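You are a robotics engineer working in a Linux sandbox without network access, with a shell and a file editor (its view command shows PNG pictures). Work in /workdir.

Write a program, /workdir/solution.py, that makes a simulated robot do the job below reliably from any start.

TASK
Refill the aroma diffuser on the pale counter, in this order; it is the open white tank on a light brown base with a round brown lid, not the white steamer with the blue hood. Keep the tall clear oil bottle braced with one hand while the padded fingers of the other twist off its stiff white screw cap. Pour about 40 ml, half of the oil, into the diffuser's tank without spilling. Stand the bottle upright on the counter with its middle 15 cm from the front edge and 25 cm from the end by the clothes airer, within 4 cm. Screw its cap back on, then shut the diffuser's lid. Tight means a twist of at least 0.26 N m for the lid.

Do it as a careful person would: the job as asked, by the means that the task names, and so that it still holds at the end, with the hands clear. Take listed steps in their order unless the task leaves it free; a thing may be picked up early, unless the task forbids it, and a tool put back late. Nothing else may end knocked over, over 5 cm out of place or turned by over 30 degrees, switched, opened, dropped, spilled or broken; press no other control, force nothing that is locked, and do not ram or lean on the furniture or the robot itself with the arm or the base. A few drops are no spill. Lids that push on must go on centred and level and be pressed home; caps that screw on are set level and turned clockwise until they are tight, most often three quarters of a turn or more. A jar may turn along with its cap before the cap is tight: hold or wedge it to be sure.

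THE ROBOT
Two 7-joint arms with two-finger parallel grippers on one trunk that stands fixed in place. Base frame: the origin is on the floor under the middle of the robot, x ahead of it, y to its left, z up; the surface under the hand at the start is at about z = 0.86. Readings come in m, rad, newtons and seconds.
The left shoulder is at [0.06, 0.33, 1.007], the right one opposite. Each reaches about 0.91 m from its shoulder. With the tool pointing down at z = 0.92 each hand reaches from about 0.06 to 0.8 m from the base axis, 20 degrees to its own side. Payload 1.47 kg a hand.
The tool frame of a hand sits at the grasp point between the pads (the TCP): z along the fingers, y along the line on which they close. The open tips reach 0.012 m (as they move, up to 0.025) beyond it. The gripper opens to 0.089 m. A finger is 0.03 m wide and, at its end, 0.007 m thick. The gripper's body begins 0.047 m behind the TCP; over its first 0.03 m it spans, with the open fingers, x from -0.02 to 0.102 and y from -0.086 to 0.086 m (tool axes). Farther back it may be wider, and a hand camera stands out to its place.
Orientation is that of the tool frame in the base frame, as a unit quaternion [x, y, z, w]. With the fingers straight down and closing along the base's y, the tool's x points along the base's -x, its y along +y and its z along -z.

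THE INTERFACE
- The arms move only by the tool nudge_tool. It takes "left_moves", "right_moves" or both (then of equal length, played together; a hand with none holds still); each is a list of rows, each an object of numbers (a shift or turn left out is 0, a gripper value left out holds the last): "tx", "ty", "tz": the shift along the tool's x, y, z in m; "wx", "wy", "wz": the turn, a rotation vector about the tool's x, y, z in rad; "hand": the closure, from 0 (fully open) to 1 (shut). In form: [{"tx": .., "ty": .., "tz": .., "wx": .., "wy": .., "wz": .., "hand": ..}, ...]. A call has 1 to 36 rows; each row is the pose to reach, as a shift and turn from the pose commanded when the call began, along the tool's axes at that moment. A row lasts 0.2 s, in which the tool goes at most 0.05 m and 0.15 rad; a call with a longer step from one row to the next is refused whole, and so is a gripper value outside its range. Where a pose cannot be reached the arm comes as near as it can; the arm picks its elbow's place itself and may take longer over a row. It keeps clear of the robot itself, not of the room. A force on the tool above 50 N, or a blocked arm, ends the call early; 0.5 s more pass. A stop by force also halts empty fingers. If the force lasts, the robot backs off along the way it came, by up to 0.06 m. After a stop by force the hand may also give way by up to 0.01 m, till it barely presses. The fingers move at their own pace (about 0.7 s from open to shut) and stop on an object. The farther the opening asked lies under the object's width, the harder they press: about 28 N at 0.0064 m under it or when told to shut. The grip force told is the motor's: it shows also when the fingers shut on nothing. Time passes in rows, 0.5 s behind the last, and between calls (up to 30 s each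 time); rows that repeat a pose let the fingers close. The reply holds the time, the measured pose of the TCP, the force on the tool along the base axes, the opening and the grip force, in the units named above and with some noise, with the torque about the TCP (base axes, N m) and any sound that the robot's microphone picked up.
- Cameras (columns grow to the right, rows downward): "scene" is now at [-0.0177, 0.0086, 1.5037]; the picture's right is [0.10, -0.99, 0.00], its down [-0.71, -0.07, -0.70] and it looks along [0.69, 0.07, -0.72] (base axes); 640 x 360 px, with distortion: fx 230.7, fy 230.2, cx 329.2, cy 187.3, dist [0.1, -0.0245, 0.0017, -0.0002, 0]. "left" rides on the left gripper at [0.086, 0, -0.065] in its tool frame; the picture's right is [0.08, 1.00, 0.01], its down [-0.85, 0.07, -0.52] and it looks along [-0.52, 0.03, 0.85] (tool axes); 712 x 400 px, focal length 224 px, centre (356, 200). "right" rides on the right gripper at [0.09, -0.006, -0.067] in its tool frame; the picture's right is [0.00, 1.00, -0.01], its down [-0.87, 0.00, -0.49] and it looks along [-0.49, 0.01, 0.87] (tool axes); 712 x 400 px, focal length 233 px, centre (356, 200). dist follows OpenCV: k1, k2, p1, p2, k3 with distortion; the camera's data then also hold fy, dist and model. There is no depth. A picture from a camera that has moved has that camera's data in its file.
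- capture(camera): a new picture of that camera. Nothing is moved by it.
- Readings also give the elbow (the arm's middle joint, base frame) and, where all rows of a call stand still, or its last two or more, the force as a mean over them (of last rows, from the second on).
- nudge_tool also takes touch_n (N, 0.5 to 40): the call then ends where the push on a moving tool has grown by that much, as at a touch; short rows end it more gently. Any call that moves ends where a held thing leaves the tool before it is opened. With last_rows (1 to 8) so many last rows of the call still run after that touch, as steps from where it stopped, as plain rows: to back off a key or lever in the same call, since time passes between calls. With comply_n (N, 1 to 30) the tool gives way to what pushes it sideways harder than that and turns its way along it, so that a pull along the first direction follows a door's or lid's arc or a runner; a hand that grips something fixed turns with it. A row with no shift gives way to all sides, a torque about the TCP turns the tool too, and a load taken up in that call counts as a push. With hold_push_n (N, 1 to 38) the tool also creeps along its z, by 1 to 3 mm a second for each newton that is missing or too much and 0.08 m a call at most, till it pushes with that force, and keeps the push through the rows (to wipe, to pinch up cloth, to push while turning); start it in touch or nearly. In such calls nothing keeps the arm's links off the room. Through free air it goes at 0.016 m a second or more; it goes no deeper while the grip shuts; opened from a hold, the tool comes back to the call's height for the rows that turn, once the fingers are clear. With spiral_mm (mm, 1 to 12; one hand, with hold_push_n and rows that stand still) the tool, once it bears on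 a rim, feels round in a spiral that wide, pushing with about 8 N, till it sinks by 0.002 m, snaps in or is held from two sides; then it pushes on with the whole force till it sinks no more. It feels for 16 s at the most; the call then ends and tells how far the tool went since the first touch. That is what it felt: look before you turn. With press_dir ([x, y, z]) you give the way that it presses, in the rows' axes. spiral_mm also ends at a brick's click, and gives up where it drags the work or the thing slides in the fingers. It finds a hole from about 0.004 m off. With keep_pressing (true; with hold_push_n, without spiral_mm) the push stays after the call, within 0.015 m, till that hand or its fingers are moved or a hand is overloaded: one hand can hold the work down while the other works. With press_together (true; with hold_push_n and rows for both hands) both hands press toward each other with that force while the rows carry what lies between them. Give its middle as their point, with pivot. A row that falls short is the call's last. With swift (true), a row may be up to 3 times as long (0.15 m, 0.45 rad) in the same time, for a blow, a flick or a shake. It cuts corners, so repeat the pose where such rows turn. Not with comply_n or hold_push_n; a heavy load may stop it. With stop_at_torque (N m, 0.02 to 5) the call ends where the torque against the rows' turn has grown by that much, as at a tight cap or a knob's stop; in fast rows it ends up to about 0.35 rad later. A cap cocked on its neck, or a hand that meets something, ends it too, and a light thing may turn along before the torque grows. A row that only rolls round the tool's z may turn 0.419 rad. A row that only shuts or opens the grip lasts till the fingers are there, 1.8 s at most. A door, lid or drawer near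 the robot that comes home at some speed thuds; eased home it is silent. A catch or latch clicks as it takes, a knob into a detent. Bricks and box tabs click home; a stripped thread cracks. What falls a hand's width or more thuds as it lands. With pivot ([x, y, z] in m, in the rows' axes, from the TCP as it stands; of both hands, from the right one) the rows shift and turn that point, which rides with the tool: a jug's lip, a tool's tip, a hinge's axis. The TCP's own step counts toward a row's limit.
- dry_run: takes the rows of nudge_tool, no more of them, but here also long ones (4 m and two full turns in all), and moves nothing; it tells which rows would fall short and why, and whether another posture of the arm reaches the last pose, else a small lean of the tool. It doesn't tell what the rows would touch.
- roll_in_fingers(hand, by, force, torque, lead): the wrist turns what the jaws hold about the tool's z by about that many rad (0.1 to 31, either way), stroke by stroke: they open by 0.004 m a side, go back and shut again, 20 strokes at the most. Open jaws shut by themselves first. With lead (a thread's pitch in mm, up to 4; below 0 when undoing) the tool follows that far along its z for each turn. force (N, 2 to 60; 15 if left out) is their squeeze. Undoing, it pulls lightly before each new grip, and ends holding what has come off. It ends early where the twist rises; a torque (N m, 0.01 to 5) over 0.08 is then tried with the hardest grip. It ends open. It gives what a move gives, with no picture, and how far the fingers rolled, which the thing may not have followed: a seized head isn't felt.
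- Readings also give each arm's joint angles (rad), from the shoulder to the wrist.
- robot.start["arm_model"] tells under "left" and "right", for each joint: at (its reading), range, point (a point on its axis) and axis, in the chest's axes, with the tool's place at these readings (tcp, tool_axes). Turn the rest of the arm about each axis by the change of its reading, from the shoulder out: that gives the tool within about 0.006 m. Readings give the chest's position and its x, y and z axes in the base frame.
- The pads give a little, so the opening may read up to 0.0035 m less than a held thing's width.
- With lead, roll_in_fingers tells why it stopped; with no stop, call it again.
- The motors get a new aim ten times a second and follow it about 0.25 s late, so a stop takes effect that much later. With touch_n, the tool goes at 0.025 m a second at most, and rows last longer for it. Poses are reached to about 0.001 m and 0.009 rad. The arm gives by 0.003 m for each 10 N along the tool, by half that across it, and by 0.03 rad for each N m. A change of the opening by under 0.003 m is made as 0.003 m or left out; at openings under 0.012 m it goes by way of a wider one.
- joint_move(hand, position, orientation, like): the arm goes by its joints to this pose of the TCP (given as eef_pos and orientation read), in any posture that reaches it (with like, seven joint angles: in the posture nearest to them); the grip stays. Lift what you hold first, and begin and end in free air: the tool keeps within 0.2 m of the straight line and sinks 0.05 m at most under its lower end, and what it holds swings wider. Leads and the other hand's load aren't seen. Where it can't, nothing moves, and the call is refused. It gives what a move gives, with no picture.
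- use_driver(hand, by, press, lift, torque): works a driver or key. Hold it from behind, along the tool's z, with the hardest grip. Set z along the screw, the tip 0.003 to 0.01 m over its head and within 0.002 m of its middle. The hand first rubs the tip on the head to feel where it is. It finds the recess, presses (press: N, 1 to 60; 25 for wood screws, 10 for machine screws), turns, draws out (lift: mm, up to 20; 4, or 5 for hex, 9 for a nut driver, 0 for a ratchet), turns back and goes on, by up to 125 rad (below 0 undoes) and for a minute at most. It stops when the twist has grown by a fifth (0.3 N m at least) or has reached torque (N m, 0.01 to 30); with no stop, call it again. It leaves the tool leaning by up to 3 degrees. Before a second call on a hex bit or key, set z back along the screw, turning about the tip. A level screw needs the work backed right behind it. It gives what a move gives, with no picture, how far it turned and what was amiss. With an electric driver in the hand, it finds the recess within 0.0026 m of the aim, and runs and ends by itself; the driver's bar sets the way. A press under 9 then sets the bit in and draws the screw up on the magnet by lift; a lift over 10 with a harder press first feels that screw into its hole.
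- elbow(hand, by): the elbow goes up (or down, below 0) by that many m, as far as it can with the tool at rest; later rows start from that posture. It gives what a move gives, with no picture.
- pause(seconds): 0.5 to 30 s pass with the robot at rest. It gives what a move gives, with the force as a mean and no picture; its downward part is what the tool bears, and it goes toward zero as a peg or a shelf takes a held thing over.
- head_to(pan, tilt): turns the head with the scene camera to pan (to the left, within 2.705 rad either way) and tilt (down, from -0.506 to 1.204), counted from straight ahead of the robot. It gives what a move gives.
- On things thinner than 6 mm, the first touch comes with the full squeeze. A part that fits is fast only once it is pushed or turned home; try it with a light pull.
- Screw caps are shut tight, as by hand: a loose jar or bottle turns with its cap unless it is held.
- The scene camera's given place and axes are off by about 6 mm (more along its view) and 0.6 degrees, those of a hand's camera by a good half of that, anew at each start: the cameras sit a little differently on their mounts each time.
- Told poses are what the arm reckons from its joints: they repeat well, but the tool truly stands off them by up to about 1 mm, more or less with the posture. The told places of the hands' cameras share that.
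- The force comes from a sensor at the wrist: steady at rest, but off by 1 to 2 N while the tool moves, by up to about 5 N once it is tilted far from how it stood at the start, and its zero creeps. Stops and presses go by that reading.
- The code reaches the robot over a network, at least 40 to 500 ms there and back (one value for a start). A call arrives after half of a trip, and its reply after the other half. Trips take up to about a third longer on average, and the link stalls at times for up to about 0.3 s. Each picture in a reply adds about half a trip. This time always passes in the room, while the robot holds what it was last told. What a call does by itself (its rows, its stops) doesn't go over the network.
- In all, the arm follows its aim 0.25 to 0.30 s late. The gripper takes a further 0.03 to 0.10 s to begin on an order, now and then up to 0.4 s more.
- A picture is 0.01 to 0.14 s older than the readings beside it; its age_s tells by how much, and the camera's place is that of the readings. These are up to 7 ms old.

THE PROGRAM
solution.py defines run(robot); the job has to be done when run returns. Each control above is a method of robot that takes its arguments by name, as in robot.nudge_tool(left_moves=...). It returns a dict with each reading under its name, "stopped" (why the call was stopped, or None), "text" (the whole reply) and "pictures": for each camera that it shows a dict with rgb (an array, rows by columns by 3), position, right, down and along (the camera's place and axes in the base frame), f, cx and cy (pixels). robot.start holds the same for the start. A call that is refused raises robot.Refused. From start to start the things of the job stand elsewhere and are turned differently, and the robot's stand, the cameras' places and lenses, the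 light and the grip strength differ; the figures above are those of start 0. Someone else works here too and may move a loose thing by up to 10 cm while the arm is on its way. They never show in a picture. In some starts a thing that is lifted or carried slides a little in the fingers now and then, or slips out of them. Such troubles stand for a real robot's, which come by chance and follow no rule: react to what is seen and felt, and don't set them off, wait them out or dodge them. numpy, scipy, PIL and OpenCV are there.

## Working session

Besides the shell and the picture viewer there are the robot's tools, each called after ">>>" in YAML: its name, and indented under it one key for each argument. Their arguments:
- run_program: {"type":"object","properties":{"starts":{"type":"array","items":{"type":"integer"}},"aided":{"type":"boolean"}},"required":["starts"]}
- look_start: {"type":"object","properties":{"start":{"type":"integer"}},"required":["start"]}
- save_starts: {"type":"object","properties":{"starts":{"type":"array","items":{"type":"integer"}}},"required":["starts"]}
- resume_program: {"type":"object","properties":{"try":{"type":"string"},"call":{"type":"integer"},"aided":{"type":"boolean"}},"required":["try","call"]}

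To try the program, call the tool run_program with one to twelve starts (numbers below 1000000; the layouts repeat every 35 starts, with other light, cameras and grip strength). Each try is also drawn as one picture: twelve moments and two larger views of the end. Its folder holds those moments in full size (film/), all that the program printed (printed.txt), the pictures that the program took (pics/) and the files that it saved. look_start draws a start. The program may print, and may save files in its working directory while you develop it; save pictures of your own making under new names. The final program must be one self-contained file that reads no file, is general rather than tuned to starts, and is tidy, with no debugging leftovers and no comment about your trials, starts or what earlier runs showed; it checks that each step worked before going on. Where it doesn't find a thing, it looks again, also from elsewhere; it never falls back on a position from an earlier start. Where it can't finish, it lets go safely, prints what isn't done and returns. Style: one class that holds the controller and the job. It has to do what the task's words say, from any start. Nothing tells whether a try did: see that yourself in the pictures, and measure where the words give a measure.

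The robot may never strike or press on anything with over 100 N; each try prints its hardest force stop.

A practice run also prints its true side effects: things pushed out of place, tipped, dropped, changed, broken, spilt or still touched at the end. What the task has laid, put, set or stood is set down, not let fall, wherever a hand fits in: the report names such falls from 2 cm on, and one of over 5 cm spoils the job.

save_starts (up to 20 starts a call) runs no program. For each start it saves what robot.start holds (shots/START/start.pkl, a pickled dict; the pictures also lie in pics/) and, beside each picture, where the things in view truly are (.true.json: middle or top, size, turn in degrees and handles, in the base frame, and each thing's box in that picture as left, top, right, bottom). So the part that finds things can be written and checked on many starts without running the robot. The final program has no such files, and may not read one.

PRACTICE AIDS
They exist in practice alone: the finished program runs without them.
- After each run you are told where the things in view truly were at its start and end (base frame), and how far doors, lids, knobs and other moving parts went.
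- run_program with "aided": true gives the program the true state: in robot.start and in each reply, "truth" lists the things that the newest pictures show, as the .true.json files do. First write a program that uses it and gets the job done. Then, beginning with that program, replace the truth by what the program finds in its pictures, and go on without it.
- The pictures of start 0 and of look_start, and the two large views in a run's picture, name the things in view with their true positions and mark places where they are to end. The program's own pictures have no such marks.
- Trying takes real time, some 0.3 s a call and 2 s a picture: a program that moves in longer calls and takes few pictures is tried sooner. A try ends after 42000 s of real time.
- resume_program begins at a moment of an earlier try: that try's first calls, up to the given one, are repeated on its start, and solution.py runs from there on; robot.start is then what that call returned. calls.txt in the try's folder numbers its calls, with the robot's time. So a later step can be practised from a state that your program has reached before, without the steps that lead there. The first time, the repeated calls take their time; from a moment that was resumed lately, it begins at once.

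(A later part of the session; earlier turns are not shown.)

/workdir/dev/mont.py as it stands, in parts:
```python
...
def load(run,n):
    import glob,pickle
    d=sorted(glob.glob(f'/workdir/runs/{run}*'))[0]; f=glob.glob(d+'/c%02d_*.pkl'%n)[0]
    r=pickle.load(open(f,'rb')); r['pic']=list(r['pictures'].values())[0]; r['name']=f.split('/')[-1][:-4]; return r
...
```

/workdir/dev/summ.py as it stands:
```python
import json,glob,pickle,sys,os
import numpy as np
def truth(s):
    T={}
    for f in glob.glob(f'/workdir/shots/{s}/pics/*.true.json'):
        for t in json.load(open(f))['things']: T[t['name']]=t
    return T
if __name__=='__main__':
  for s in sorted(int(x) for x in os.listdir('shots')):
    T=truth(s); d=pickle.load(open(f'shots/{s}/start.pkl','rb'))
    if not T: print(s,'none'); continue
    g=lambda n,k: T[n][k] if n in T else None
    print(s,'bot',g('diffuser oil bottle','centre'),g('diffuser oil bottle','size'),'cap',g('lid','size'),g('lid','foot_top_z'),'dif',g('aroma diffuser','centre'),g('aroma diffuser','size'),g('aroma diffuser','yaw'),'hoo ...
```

View /workdir/view/a.jpg

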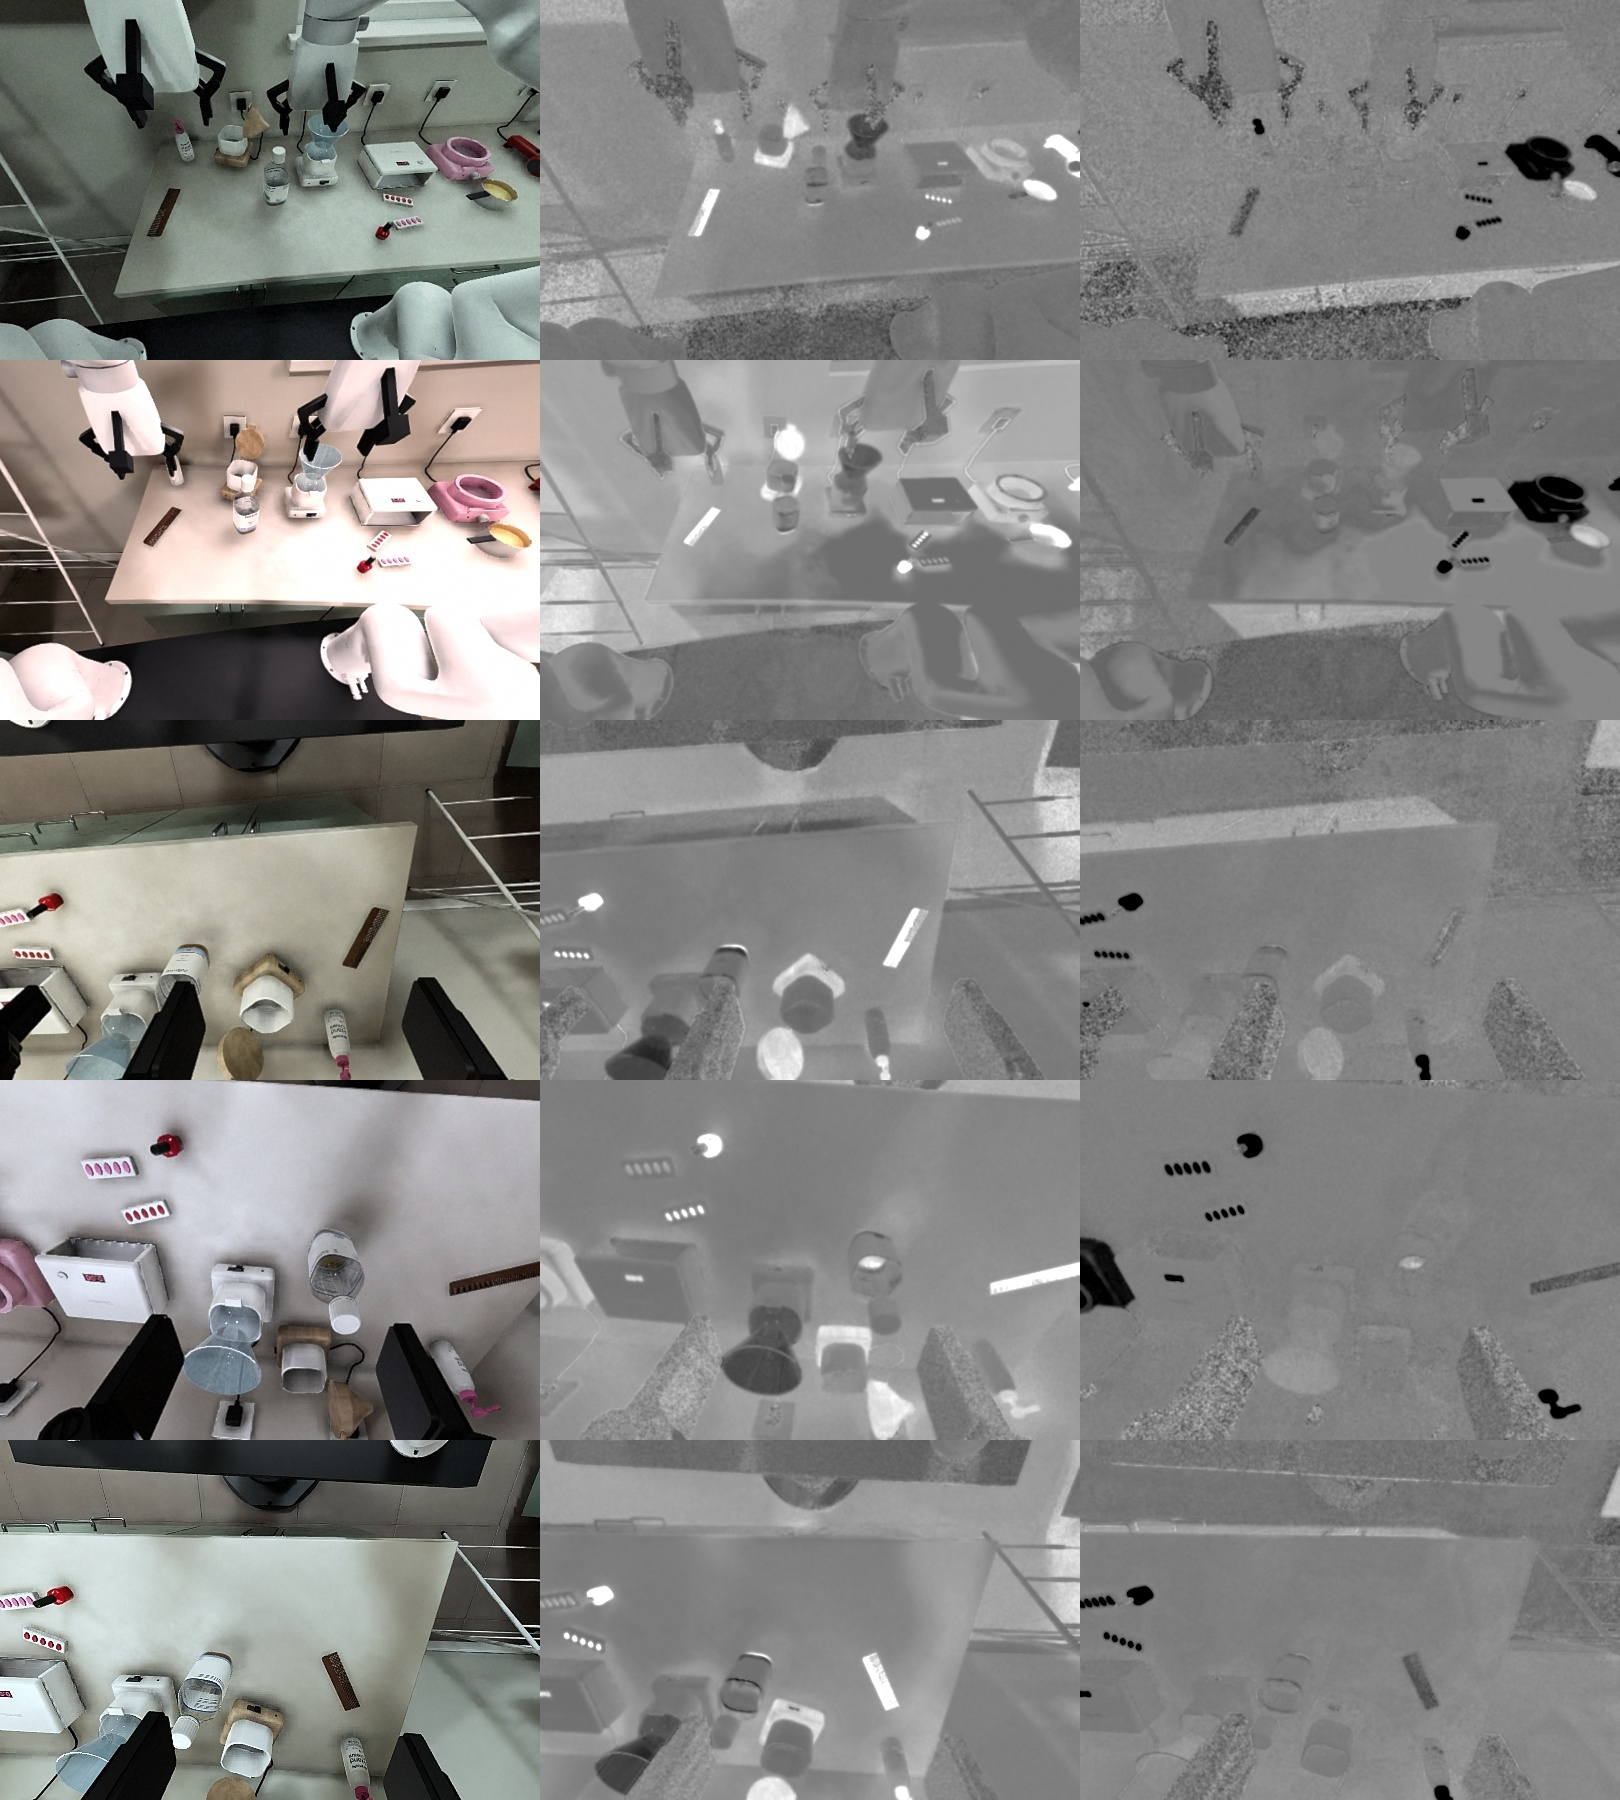

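```bash
cd /workdir; mkdir -p src
cat > src/00_head.py <<'E'
"""Refill the aroma diffuser: uncap the oil, pour half of it, stand and cap the bottle, shut the lid.

The left hand holds the bottle from the side and pours; the right hand works the cap from above.
Things are found by fitting their shapes to the pictures. Lengths are in m, angles in degrees
unless they go to the robot, and volumes in ml. A pose is a pair (position, rotation matrix).
"""
import cv2
import numpy as np
from scipy.optimize import minimize
from scipy.spatial.transform import Rotation

UP = np.array([0.0, 0.0, 1.0])
CAMERAS = ("scene", "left", "right")

# The bottle, measured from the middle of its foot.
BODY_HALF = 0.038
BODY_SQUARENESS = 3.5
RING_HEIGHT = 0.106
MOUTH_HEIGHT = 0.213
CAP_TOP = 0.216
CAP_RADIUS = 0.018
CAP_LENGTH = 0.03

# The diffuser, measured from the middle of its foot, and its lid, measured from the hinge.
RIM_HEIGHT = 0.115
HINGE = np.array([0.056, 0.0, 0.116])
LID_PROFILE = ((0.0, 0.053), (0.025, 0.053), (0.082, 0.007))
TAB_ROOT, TAB_END, TAB_BACK = 0.109, 0.128, 0.007


class DiffuserRefill:
    """The controller and the job."""

E
cat > src/10_geom.py <<'E'
    # ------------------------------------------------------------------ geometry

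    @staticmethod
    def unit(v):
        v = np.asarray(v, float)
        return v / np.maximum(np.linalg.norm(v, axis=-1, keepdims=True), 1e-9)

    @staticmethod
    def heading(azimuth, dip=0.0):
        """Unit vector at this azimuth that dips below the level by this much."""
        a, d = np.broadcast_arrays(np.radians(azimuth), np.radians(dip))
        return np.stack([np.cos(a) * np.cos(d), np.sin(a) * np.cos(d), -np.sin(d)], -1)

    @staticmethod
    def azimuth(v):
        return np.degrees(np.arctan2(v[..., 1], v[..., 0]))

    @staticmethod
    def wrap(angle, period=360.0):
        return (angle + period / 2) % period - period / 2

    @staticmethod
    def turn(axis, angle=1.0):
        """Rotation matrices about axes whose length scales the angle."""
        v = np.asarray(axis, float) * np.radians(angle)[..., None]
        return Rotation.from_rotvec(v.reshape(-1, 3)).as_matrix().reshape(v.shape + (3,))

    @classmethod
    def frame(cls, z, x):
        """Axes with z as given and x as near to the given x as can be."""
        z = cls.unit(z)
        x = cls.unit(x - z * np.sum(x * z, -1, keepdims=True))
        return np.stack(np.broadcast_arrays(x, np.cross(z, x), z), -1)

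    @classmethod
    def outline(cls, half, height, squareness=2.0, count=24):
        """Points round a level circle or rounded square."""
        rays = cls.heading(np.arange(count) * 360.0 / count)
        reach = np.sum(np.abs(rays) ** squareness, -1, keepdims=True) ** (1 / squareness)
        return half * rays / reach + height * UP

    @staticmethod
    def grid(*axes):
        return np.stack(np.meshgrid(*axes, indexing="ij"), -1).reshape(-1, len(axes))

    def search(self, score, start, spread, rounds=12, count=150):
        """Maximise a score that takes many parameter rows at once; gives the best row and its score."""
        best = np.array(start, float)
        mean, cov = best, np.diag(np.square(spread))
        for _ in range(rounds):
            rows = np.vstack([best, mean, self.random.multivariate_normal(mean, cov, count)])
            values = score(rows)
            elite = rows[np.argsort(-values)[:count // 8]]
            cov = 0.25 * cov + 0.6 * (elite - mean).T @ (elite - mean) / len(elite)
            best, mean = elite[0], elite.mean(0)
        return best, values.max()

E
cat > src/20_views.py <<'E'
    # ------------------------------------------------------------------ pictures

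    def make_view(self, camera, picture):
        """A picture with maps that hardly depend on the light: warm (red over blue) and pink."""
        view = dict(picture, camera=camera)
        rgb = cv2.GaussianBlur(picture["rgb"].astype(np.float32), (0, 0), 0.7)
        red, green, blue = cv2.split(np.log(rgb + 15))
        view["light"] = (red + green + blue) / 3
        view["lit"] = (rgb.max(2) > 45).astype(np.float32)
        usable = view["lit"] * (rgb.max(2) < 250)
        pale = (usable > 0) & (view["light"] > np.median(view["light"]))
        for name, tint in (("warm", red - blue), ("pink", (red + blue) / 2 - green)):
            view["raw_" + name] = tint
            view[name] = (tint - (np.median(tint[pale]) if pale.any() else 0)) * usable
        return view

    def look(self, *cameras):
        views = []
        for camera in cameras:
            self.reading = self.robot.capture(camera=camera)
            views.append(self.make_view(camera, self.reading["pictures"][camera]))
        return views

    @staticmethod
    def project(view, points):
        """Pixel indices of points; those behind the camera land far outside the picture."""
        rays = points - view["position"]
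        depth = np.maximum(rays @ view["along"], 1e-3)
        x, y = rays @ view["right"] / depth, rays @ view["down"] / depth
        if "dist" in view:
            k1, k2, p1, p2, k3 = view["dist"]
            rr = np.minimum(x * x + y * y, 3.0)
            gain = 1 + rr * (k1 + rr * (k2 + rr * k3))
            x, y = (x * gain + 2 * p1 * x * y + p2 * (rr + 2 * x * x),
                    y * gain + 2 * p2 * x * y + p1 * (rr + 2 * y * y))
        return np.stack([view["cx"] + view["f"] * x, view["cy"] + view.get("fy", view["f"]) * y], -1) - 0.5

    @staticmethod
    def sample(image, pixels):
        """Values of a map at pixel places, NaN outside it."""
        rows, columns = image.shape
        inside = np.all((pixels >= 0) & (pixels < [columns - 1, rows - 1]), -1)
        x, y = np.moveaxis(np.where(inside[..., None], pixels, 0), -1, 0)
        i, j = y.astype(int), x.astype(int)
        upper = image[i, j] + (x - j) * (image[i, j + 1] - image[i, j])
        lower = image[i + 1, j] + (x - j) * (image[i + 1, j + 1] - image[i + 1, j])
        return np.where(inside, upper + (y - i) * (lower - upper), np.nan)

    def read(self, view, name, points):
        return np.nan_to_num(self.sample(view[name], self.project(view, points)))

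    def facing(self, view, places, offsets):
        """Points at offsets (toward the camera, across, up) from each place."""
        toward = self.unit((view["position"] - places) * [1, 1, 0])
        axes = np.stack(np.broadcast_arrays(toward, np.cross(UP, toward), UP), -2)
        return places[:, None] + np.asarray(offsets, float) @ axes

    def spot_contrast(self, view, name, places, radius, limit):
        """How far a ball at each place stands out in a map from what is seen round it."""
        axes = self.frame(places - view["position"], np.array([0.0, 0.1, 1.0])).transpose(0, 2, 1)
        inner, outer = (np.clip(self.read(view, name, places[:, None] + self.outline(r, 0, count=10) @ axes) / limit,
                                -0.3, 1).mean(1) for r in (0.5 * radius, 1.9 * radius))
        return inner - 0.7 * outer

E
cat > src/30_room.py <<'E'
    # ------------------------------------------------------------------ finding the counter and its things

    def on_counter(self, depth, along, height=0.0):
        """The point this far behind the front edge, from the left end and above the top."""
        return self.corner + np.stack(np.broadcast_arrays(depth, -along, height), -1) @ self.counter_axes.T

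    def counter_places(self, height=0.0, step=0.01):
        depth, along = self.grid(np.arange(0.06, 0.6, step), np.arange(0.05, 0.8, step)).T
        return self.on_counter(depth, along, height)

    def fit_counter(self, views, height):
        """Fit the front edge and the left end, where the pale top meets the dark below it."""
        def contrasts(rows, gap):
            corner = np.c_[rows[:, :2], np.full(len(rows), height)]
            back, along = self.heading(rows[:, 2]), self.heading(rows[:, 2] - 90)
            sums = []
            for run, inward, length in ((along, back, 0.8), (back, along, 0.4)):
                steps = []
                for view in views:
                    sees_side = np.sum((view["position"] - corner) * inward, -1, keepdims=True) < 0
                    edge = ((corner - COUNTER_THICKNESS * sees_side * UP)[:, None]
                            + np.linspace(0.01, length, 20)[:, None] * run[:, None])
                    inner, outer = (self.sample(view["light"], self.project(view, edge + side * inward[:, None]))
                                    for side in (gap, -gap))
                    steps.append(np.nan_to_num(np.tanh((inner - outer) / 0.6)).mean(1))
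                sums.append(np.mean(steps, 0))
            return np.array(sums)

        rows = self.grid(np.arange(0.06, 0.44, 0.025), np.arange(0.15, 0.55, 0.025), np.arange(-15, 16, 3.0))
        best = rows[contrasts(rows, 0.025).sum(0).argmax()]
        for gap in (0.012, 0.004):
            best, _ = self.search(lambda r: contrasts(r, gap).sum(0), best, [gap, gap, 100 * gap], 6, 80)
        self.corner, self.counter_axes = np.array([best[0], best[1], height]), self.turn(UP, best[2])
        return contrasts(best[None], 0.008).min()

    def find_neighbours(self, views):
        """The tall things near the job as (place, radius, height): the blue hood and the pink pump."""
        found = []
        for name, limit, level, size, radius, height in (("warm", -0.22, 0.2, 0.05, 0.085, 0.24),
                                                         ("pink", 0.25, 0.155, 0.016, 0.035, 0.18)):
            places = self.counter_places(level, 0.008)
            values = np.mean([self.spot_contrast(view, name, places, size, limit) for view in views], 0)
            if values.max() > 0.15:
                found.append((places[values.argmax()] - level * UP, radius, height))
        return found

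    def spot_bottle(self, views):
        """Rough place of the standing bottle, from its cool label and cap, blue band and amber foot."""
        sides = (-1, 1)
        parts = (
            (-1.0, [(0.036, y, z) for y in (-0.025, 0, 0.025) for z in (0.05, 0.075, 0.1)]),
            (-1.0, [(0.036, y, 0.022) for y in (-0.02, 0, 0.02)]),
            (-1.0, [(0, 0.008 * s, z) for s in sides for z in (0.195, 0.212)]),
            (1.0, [(0.037, y, 0.002) for y in (-0.02, 0, 0.02)]),
            (1.2, [(0, 0.058 * s, z) for s in sides for z in (0.01, 0.05, 0.09)]),
            (0.8, [(0, 0.033 * s, z) for s in sides for z in (0.195, 0.215)] + [(-0.025, 0, 0.235)]))

        def score(places):
            return np.mean([sum(weight * np.clip(self.read(view, "warm", self.facing(view, places, offsets)),
                                                 -0.14, 0.06).mean(1) for weight, offsets in parts)
                            for view in views], 0)

        places = self.counter_places()
        return self.search(score, places[score(places).argmax()], [0.006, 0.006, 0], 4, 60)

    def diffuser_parts(self, state):
        """Corner points of base, tank, lid and tab; the state is (x, y, z, yaw, lid angle, two tilts)."""
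        axes = self.turn([state[5], state[6], 0]) @ self.turn(UP, state[3])
        swing = self.turn([0, 1, 0], state[4])
        base, tank, lid, tab = self.diffuser_shape
        return [state[:3] + part @ axes.T for part in (base, tank, HINGE + lid @ swing.T, HINGE + tab @ swing.T)]

    def spot_diffuser(self, views):
        """Rough state of the open diffuser: a white tank on a brown base, beside a raised brown lid."""
        places, lid = self.counter_places(), self.counter_places(0.17)
        parts = ((1.0, [(0.066, y, 0.025) for y in (-0.035, -0.012, 0.012, 0.035)]
                  + [(0.02, y, 0.035) for y in (-0.064, 0.064)]),
                 (-0.6, [(0.05, y, z) for y in (-0.03, 0, 0.03) for z in (0.07, 0.1)]),
                 (-0.6, [(0.105, y, 0) for y in (-0.04, 0, 0.04)] + [(0.02, y, 0.02) for y in (-0.105, 0.105)]))
        body = np.mean([sum(weight * np.clip(self.read(view, "warm", self.facing(view, places, offsets)) / 0.25,
                                             -0.3, 1).mean(1) for weight, offsets in parts) for view in views], 0)
        raised = np.mean([self.spot_contrast(view, "warm", lid, 0.045, 0.25) for view in views], 0)
        bodies, lids = np.argsort(-body)[:150], np.argsort(-raised)[:300]
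        apart = places[lids] - places[bodies, None]
        total = body[bodies, None] + raised[lids] - ((np.linalg.norm(apart, axis=-1) - 0.082) / 0.04) ** 2
        i, j = np.unravel_index(total.argmax(), total.shape)
        return np.array([*places[bodies[i]], self.azimuth(apart[i, j]), 90, 0, 0])

    def fit_diffuser(self, views, state, rounds=2):
        """Refine the diffuser's state by matching its drawn shape to the warm maps; gives it and the match."""
        patches = []
        for view in views:
            pixels = self.project(view, np.vstack(self.diffuser_parts(state)))
            pad = 0.15 * np.ptp(pixels, axis=0).max()
            limit = view["warm"].shape[::-1]
            low, high = (np.clip(p, 0, limit).astype(int) for p in (pixels.min(0) - pad, pixels.max(0) + pad))
            if np.min(high - low) < 20:
                continue
            size = np.round((high - low) * 170 / np.max(high - low)).astype(int)
            warm, lit = (cv2.resize(view[name][low[1]:high[1], low[0]:high[0]], tuple(size.tolist()))
                         for name in ("warm", "lit"))
            warm = np.clip(warm, -0.12, 0.35)
            warm = (warm - np.sum(warm * lit) / (lit.sum() + 1)) * lit
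            weight = 0.3 if view["camera"] == "scene" else 1.0
            patches.append((view, low, size / (high - low), warm / (np.linalg.norm(warm) + 1e-6), lit, weight))

        def match(trial):
            parts, total = self.diffuser_parts(trial), 0.0
            ends = np.cumsum([len(part) for part in parts])[:-1]
            for view, low, zoom, warm, lit, weight in patches:
                pixels = (self.project(view, np.vstack(parts)) - low + 0.5) * zoom - 0.5
                drawn = np.zeros_like(warm)
                for corners, tint in zip(np.split(np.clip(pixels * 16, -3e4, 3e4).astype(np.int32), ends),
                                         (1.0, -0.3, 1.0, 1.0)):
                    cv2.fillConvexPoly(drawn, cv2.convexHull(corners), tint, shift=4)
                drawn *= lit
                power = np.vdot(drawn, drawn) - drawn.sum() ** 2 / (lit.sum() + 1)
                total += weight * np.vdot(drawn, warm) / np.sqrt(power + 1)
            return total / (sum(patch[-1] for patch in patches) + 1e-9)

        def cost(steps):
            trial = state + steps * scale
            return (-match(trial) + 0.0004 * np.sum(trial[5:] ** 2) + 20 * (trial[2] - self.corner[2]) ** 2
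                    + 0.002 * (trial[4] - np.clip(trial[4], 0, 95)) ** 2)

        scale = np.array([0.01, 0.01, 0.006, 12, 10, 2, 2])
        for _ in range(rounds):
            simplex = np.vstack([np.zeros(7), -np.eye(7)])
            fit = minimize(cost, simplex[0], method="Nelder-Mead",
                           options=dict(initial_simplex=simplex, maxfev=220, xatol=0.03, fatol=1e-4))
            state, scale = state + fit.x * scale, -0.6 * scale
        return state, match(state)

E
cat > src/05_init.py <<'E'
    def __init__(self, robot):
        self.robot = robot
        self.reading = robot.start
        self.random = np.random.default_rng(0)
        self.corner = self.counter_axes = None
        self.diffuser_shape = (
            np.vstack([self.outline(half, z, 9.0, 16) for half, z in ((0.065, 0.004), (0.065, 0.036), (0.058, 0.045))]),
            np.vstack([self.outline(half, z, 4.0, 16) for half, z in ((0.052, 0.045), (0.05, RIM_HEIGHT))]),
            np.vstack([self.outline(radius, z, count=16) for z, radius in LID_PROFILE]) - [HINGE[0], 0, 0],
            self.grid([-TAB_END, -0.1], [-0.014, 0.014], [0.002, TAB_BACK]))

E
sed -i 's/^# The bottle, measured/COUNTER_THICKNESS = 0.035\n\n# The bottle, measured/' src/00_head.py
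cat > dev/build.sh <<'E'
#!/bin/bash
cd /workdir; cat src/*.py > dev/sol.py
E
chmod +x dev/build.sh; dev/build.sh
cat > dev/t1.py <<'E'
from summ import *; import sol,time,types
np.set_printoptions(precision=0,suppress=True,linewidth=200)
def corner(T):
    c=T['grooming counter']; a=np.radians(c['yaw']); u=np.array([np.cos(a),np.sin(a)]); v=np.array([u[1],-u[0]])
    return np.array(c['centre'][:2])+1.4*u-0.31*v
S=[int(x) for x in sys.argv[1:]] or sorted(int(x) for x in os.listdir('/workdir/shots'))
for s in S:
    T=truth(s); st=pickle.load(open(f'/workdir/shots/{s}/start.pkl','rb'))
    if not T: continue
    J=sol.DiffuserRefill(types.SimpleNamespace(start=st)); t=[time.time()]
    V=[J.make_view(c,p) for c,p in st['pictures'].items()]
    q=J.fit_counter(V,0.86); t.append(time.time())
    nb=J.find_neighbours(V); t.append(time.time())
    b,bq=J.spot_bottle(V); t.append(time.time())
    d0=J.spot_diffuser(V); d,dq=J.fit_diffuser(V,d0); t.append(time.time())
    D=T['aroma diffuser']; dt=np.array([*D['centre'][:2],D['foot_top_z'][0]]); H=T.get('aroma diffuser hood')
    print(s,'ctr %.2f'%q,(J.corner[:2]-corner(T))*1e3,'%.1f'%(J.azimuth(J.counter_axes[:,1])-T['grooming counter']['yaw']),'| bot %.2f'%bq,(b-T['diffuser oil bottle']['centre'])[:2]*1e3,
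      '| dif %.2f'%dq,(d0[:2]-dt[:2])*1e3,(d[:3]-dt)*1e3,J.wrap(np.array([d0[3],d[3]])-D['yaw']-90),'%.0f'%(d[4]-H['now']),d[5:],'| nb',[((p-J.corner)@J.counter_axes*100)[:2].round().tolist() for p,_,_ in nb])
print(np.diff(t)*1e3)
E
cd dev; python3 t1.py
```

```text
0 ctr 0.33 [ 1. -4.] 0.1 | bot 0.19 [1. 0.] | dif 0.87 [10.  0.] [ 4.  2. -7.] [-1. -1.] -5 [1. 1.] | nb [[34.0, -60.0], [47.0, -15.0]]
1 ctr 0.48 [6. 7.] -0.3 | bot 0.25 [7. 5.] | dif 0.74 [ 16. -15.] [ 6. -5. -3.] [21.  2.] -6 [-0. -0.] | nb [[34.0, -61.0], [45.0, -14.0]]
2 ctr 0.45 [  29. -173.] -0.7 | bot 0.31 [ 8. -1.] | dif 0.68 [28.  5.] [ 28.  -1. -13.] [-21.  -3.] -4 [-1. -1.] | nb [[36.0, -43.0], [29.0, -76.0]]
4 ctr 0.25 [-1. -9.] 0.5 | bot 0.23 [ 8. -7.] | dif 0.85 [14. -2.] [ 7. -0. -1.] [-6.  1.] 0 [-0. -1.] | nb [[35.0, -59.0], [50.0, -10.0]]
5 ctr 0.60 [-3. -8.] 0.1 | bot 0.20 [ 166. -198.] | dif 0.79 [7. 6.] [ 5. -0.  0.] [-17.  -1.] -8 [-0.  1.] | nb [[35.0, -60.0], [49.0, -11.0]]
6 ctr 0.60 [1. 4.] 0.1 | bot 0.20 [ 171. -191.] | dif 0.93 [11.  4.] [11.  5. -6.] [-15.   0.] 0 [1. 0.] | nb [[35.0, -61.0], [50.0, -14.0]]
7 ctr 0.33 [-6. -5.] 0.1 | bot 0.17 [ 173. -211.] | dif 0.81 [11. -2.] [ 9. -2. -3.] [20.  1.] 3 [1. 1.] | nb [[36.0, -62.0], [46.0, -15.0]]
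8 ctr 0.45 [-9.  3.] 1.0 | bot 0.16 [ 220. -251.] | dif 0.81 [ 17. -12.] [5. 3. 4.] [6. 4.] -1 [-1. -1.] | nb [[35.0, -62.0], [48.0, -14.0]]
9 ctr 0.56 [-5. -1.] 0.1 | bot 0.21 [4. 5.] | dif 0.75 [23.  8.] [4. 2. 3.] [-18.  -7.] -7 [ 2. -2.] | nb [[36.0, -60.0], [47.0, -12.0]]
10 ctr 0.49 [-0. -2.] -0.0 | bot 0.19 [ 211. -197.] | dif 0.84 [-1. -5.] [ 1. -0. -3.] [2. 0.] -0 [ 1. -0.] | nb [[35.0, -61.0], [51.0, -13.0]]
11 ctr 0.22 [-7.  6.] 0.7 | bot 0.21 [ 184. -206.] | dif 0.77 [9. 3.] [4. 3. 2.] [18.  1.] 0 [-0. -0.] | nb [[36.0, -62.0], [49.0, -15.0]]
12 ctr 0.46 [5. 2.] -0.3 | bot 0.20 [ 221. -279.] | dif 0.77 [27.  1.] [ 3.  2. -1.] [-24.  -3.] -9 [-1.  1.] | nb [[35.0, -61.0], [47.0, -14.0]]
13 ctr 0.37 [-11.  -5.] 0.9 | bot 0.18 [ 141. -204.] | dif 0.84 [6. 2.] [-1.  5. -2.] [-14.   0.] -6 [1. 2.] | nb [[34.0, -59.0], [50.0, -12.0]]
14 ctr 0.20 [  0. -94.] -0.0 | bot 0.32 [-3.  3.] | dif 0.90 [-2. -5.] [-2.  4.  2.] [20. -1.] -2 [1. 1.] | nb [[36.0, -51.0], [44.0, -5.0]]
15 ctr 0.19 [   1. -145.] -0.1 | bot 0.17 [ 217. -210.] | dif 0.76 [15. -4.] [3. 6. 1.] [15.  4.] -7 [ 2. -1.] | nb [[34.0, -47.0], [24.0, -69.0]]
16 ctr 0.61 [-0. -7.] 0.0 | bot 0.24 [-5. -1.] | dif 0.84 [-4. -0.] [  9.  -2. -12.] [-19.  -2.] -3 [-1.  1.] | nb [[35.0, -59.0], [45.0, -13.0]]
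17 ctr 0.26 [-9. -2.] 0.4 | bot 0.26 [ 1. -6.] | dif 0.82 [10.  1.] [11.  2. -7.] [-9. -1.] -2 [-0.  0.] | nb [[34.0, -62.0], [51.0, -11.0]]
18 ctr 0.42 [  -9. -121.] 0.8 | bot 0.16 [ 180. -238.] | dif 0.70 [34. -2.] [12.  2. -5.] [-2.  0.] 3 [ 1. -0.] | nb [[40.0, -53.0], [8.0, -44.0]]
19 ctr 0.44 [-6. -7.] -0.1 | bot 0.22 [8. 2.] | dif 0.76 [20. -1.] [ 2. -1.  1.] [1. 1.] -6 [ 1. -2.] | nb [[36.0, -60.0], [48.0, -12.0]]
20 ctr 0.31 [ 13. -13.] -0.5 | bot 0.30 [ 1. -1.] | dif 0.73 [ 16. -11.] [17. -0. -9.] [-16.   2.] -1 [ 0. -2.] | nb [[34.0, -59.0], [44.0, -12.0]]
21 ctr 0.56 [-8.  0.] 0.6 | bot 0.16 [ 199. -295.] | dif 0.65 [  3. -14.] [ 7. -3.  4.] [-28.  -1.] -3 [-1. -3.] | nb [[35.0, -61.0], [49.0, -11.0]]
22 ctr 0.41 [-4.  4.] -0.9 | bot 0.18 [ 193. -285.] | dif 0.84 [ 3. -1.] [ 5.  0. -6.] [ 2. -0.] -4 [-1. -0.] | nb [[37.0, -60.0], [47.0, -15.0]]
24 ctr 0.57 [4. 2.] -0.2 | bot 0.21 [ 180. -187.] | dif 0.82 [-2.  4.] [ 3.  0. -2.] [-30.  -1.] -5 [-2. -1.] | nb [[34.0, -60.0], [47.0, -14.0]]
26 ctr 0.60 [6. 3.] -0.2 | bot 0.22 [ 3. -4.] | dif 0.86 [16. -7.] [ 3. -4. -3.] [14. -5.] -1 [-0. -0.] | nb [[36.0, -62.0], [48.0, -14.0]]
27 ctr 0.55 [-8. -2.] 0.9 | bot 0.17 [ 160. -179.] | dif 0.83 [ 1. -3.] [ 2. -2. -2.] [-3.  1.] -5 [-0. -1.] | nb [[35.0, -62.0], [46.0, -15.0]]
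28 ctr 0.49 [9. 3.] -0.4 | bot 0.20 [ 2. -1.] | dif 0.84 [18. -6.] [10.  2. -4.] [28.  2.] -2 [2. 0.] | nb [[36.0, -60.0], [46.0, -12.0]]
29 ctr 0.63 [ 9. -8.] -0.5 | bot 0.25 [-8. -1.] | dif 0.80 [ 3. -4.] [ 4. -1.  1.] [15.  2.] 0 [-1. -0.] | nb [[34.0, -59.0], [44.0, -13.0]]
30 ctr 0.48 [8. 4.] -0.5 | bot 0.20 [ 187. -199.] | dif 0.84 [19. -1.] [ 7. -5.  0.] [-18.   1.] -2 [-1. -0.] | nb [[36.0, -61.0], [49.0, -14.0]]
31 ctr 0.72 [-1.  6.] 0.5 | bot 0.21 [ 210. -220.] | dif 0.79 [22. -2.] [ 16.   2. -10.] [9. 0.] -4 [ 0. -0.] | nb [[36.0, -63.0], [52.0, -13.0]]
32 ctr 0.44 [20. 11.] -0.3 | bot 0.18 [ 102. -157.] | dif 0.58 [23.  9.] [ 21.   3. -11.] [-29.   5.] -27 [-1.  1.] | nb [[35.0, -62.0], [48.0, -15.0]]
33 ctr 0.32 [ 7. -1.] -0.1 | bot 0.22 [ 179. -220.] | dif 0.82 [ 5. -4.] [12.  1. -1.] [6. 1.] 0 [-1.  1.] | nb [[35.0, -62.0], [45.0, -15.0]]
34 ctr 0.25 [3. 2.] 0.0 | bot 0.20 [7. 0.] | dif 0.89 [11. -6.] [ 4. -5.  5.] [ 6. -0.] -1 [-1. -0.] | nb [[36.0, -61.0], [48.0, -15.0]]
35 ctr 0.44 [ 5. -6.] 0.1 | bot 0.29 [ 6. -3.] | dif 0.87 [14.  8.] [ 8. -1. -1.] [15.  1.] -3 [1. 2.] | nb [[35.0, -59.0], [46.0, -14.0]]
36 ctr 0.34 [ 3. 15.] -0.3 | bot 0.21 [12.  4.] | dif 0.70 [32. -7.] [-2.  3.  4.] [12. -1.] -10 [-1.  1.] | nb [[36.0, -63.0], [48.0, -14.0]]
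70 ctr 0.48 [ 5. -3.] 0.1 | bot 0.20 [ 3. -1.] | dif 0.88 [14.  1.] [8. 2. 0.] [-1. -1.] -4 [ 0. -0.] | nb [[35.0, -60.0], [46.0, -15.0]]
[156.  71.  46. 122.]
```

```bash
cd /workdir/dev; cat > t2.py <<'E'
from summ import *; import sol,time,types
from scipy.optimize import minimize
np.set_printoptions(precision=4,suppress=True,linewidth=200)
import cv2
D=[]
for s in sorted(int(x) for x in os.listdir('/workdir/shots')):
    T=truth(s); st=pickle.load(open(f'/workdir/shots/{s}/start.pkl','rb'))
    if not T or T['aroma diffuser']['tilt']: continue
    J=sol.DiffuserRefill(types.SimpleNamespace(start=st)); d=T['aroma diffuser']
    state=np.array([*d['centre'][:2],d['foot_top_z'][0],d['yaw']+90,T['aroma diffuser hood']['now'],0,0])
    for c in('left','right'):
        v=J.make_view(c,st['pictures'][c]); px=J.project(v,np.vstack(J.diffuser_parts(state))); lo=np.clip(px.min(0)-15,0,None).astype(int); hi=(px.max(0)+15).astype(int)
        w,l=[cv2.resize(v[n][lo[1]:hi[1],lo[0]:hi[0]],None,fx=2,fy=2) for n in('warm','lit')]
        w=np.clip(w,-.12,.35); w=(w-(w*l).sum()/l.sum())*l; D.append(({k:v[k] for k in('position','right','down','along','f','cx','cy')},state,lo,w/np.linalg.norm(w),l))
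def f(x):
    p=p0+x*sc
    J.diffuser_shape=(np.vstack([J.outline(h,z,p[0],24) for h,z in((p[1],p[2]),(p[1],p[3]),(p[1]-0.007,p[3]+0.007))]),
      np.vstack([J.outline(h,z,4,24) for h,z in((p[4],p[5]),(p[6],0.115))]),
      np.vstack([J.outline(r,z,count=24) for z,r in((p[7],p[8]),(p[9],p[8]),(p[10],0.007))])-[0.056,0,0],J.diffuser_shape[3])
    t=0
    for v,state,lo,w,l in D:
        dr=np.zeros_like(w)
        for P,ti in zip(J.diffuser_parts(state),(1,-.3,1,1)): cv2.fillConvexPoly(dr,cv2.convexHull((((J.project(v,P)-lo+.5)*2-.5)*16).astype(np.int32)),ti,shift=4)
        dr*=l; t+=np.vdot(dr,w)/np.sqrt(np.vdot(dr,dr)-dr.sum()**2/l.sum())
    return -t/len(D)
p0=np.array([9,.065,.004,.036,.052,.045,.05,0,.053,.025,.082]); sc=np.array([2]+[.004]*10)
print(f(np.zeros(11))); r=minimize(f,np.zeros(11),method='Powell',options=dict(maxfev=900,xtol=.05)); print(r.fun,p0+r.x*sc)
E
time python3 t2.py
```

```text
-0.77965635
-0.79616934 [18.1497  0.064   0.008   0.0394  0.0493  0.0481  0.0508  0.0005  0.0546  0.0155  0.0808]
real	0m8.128s
user	0m8.166s
sys	0m0.124s
```

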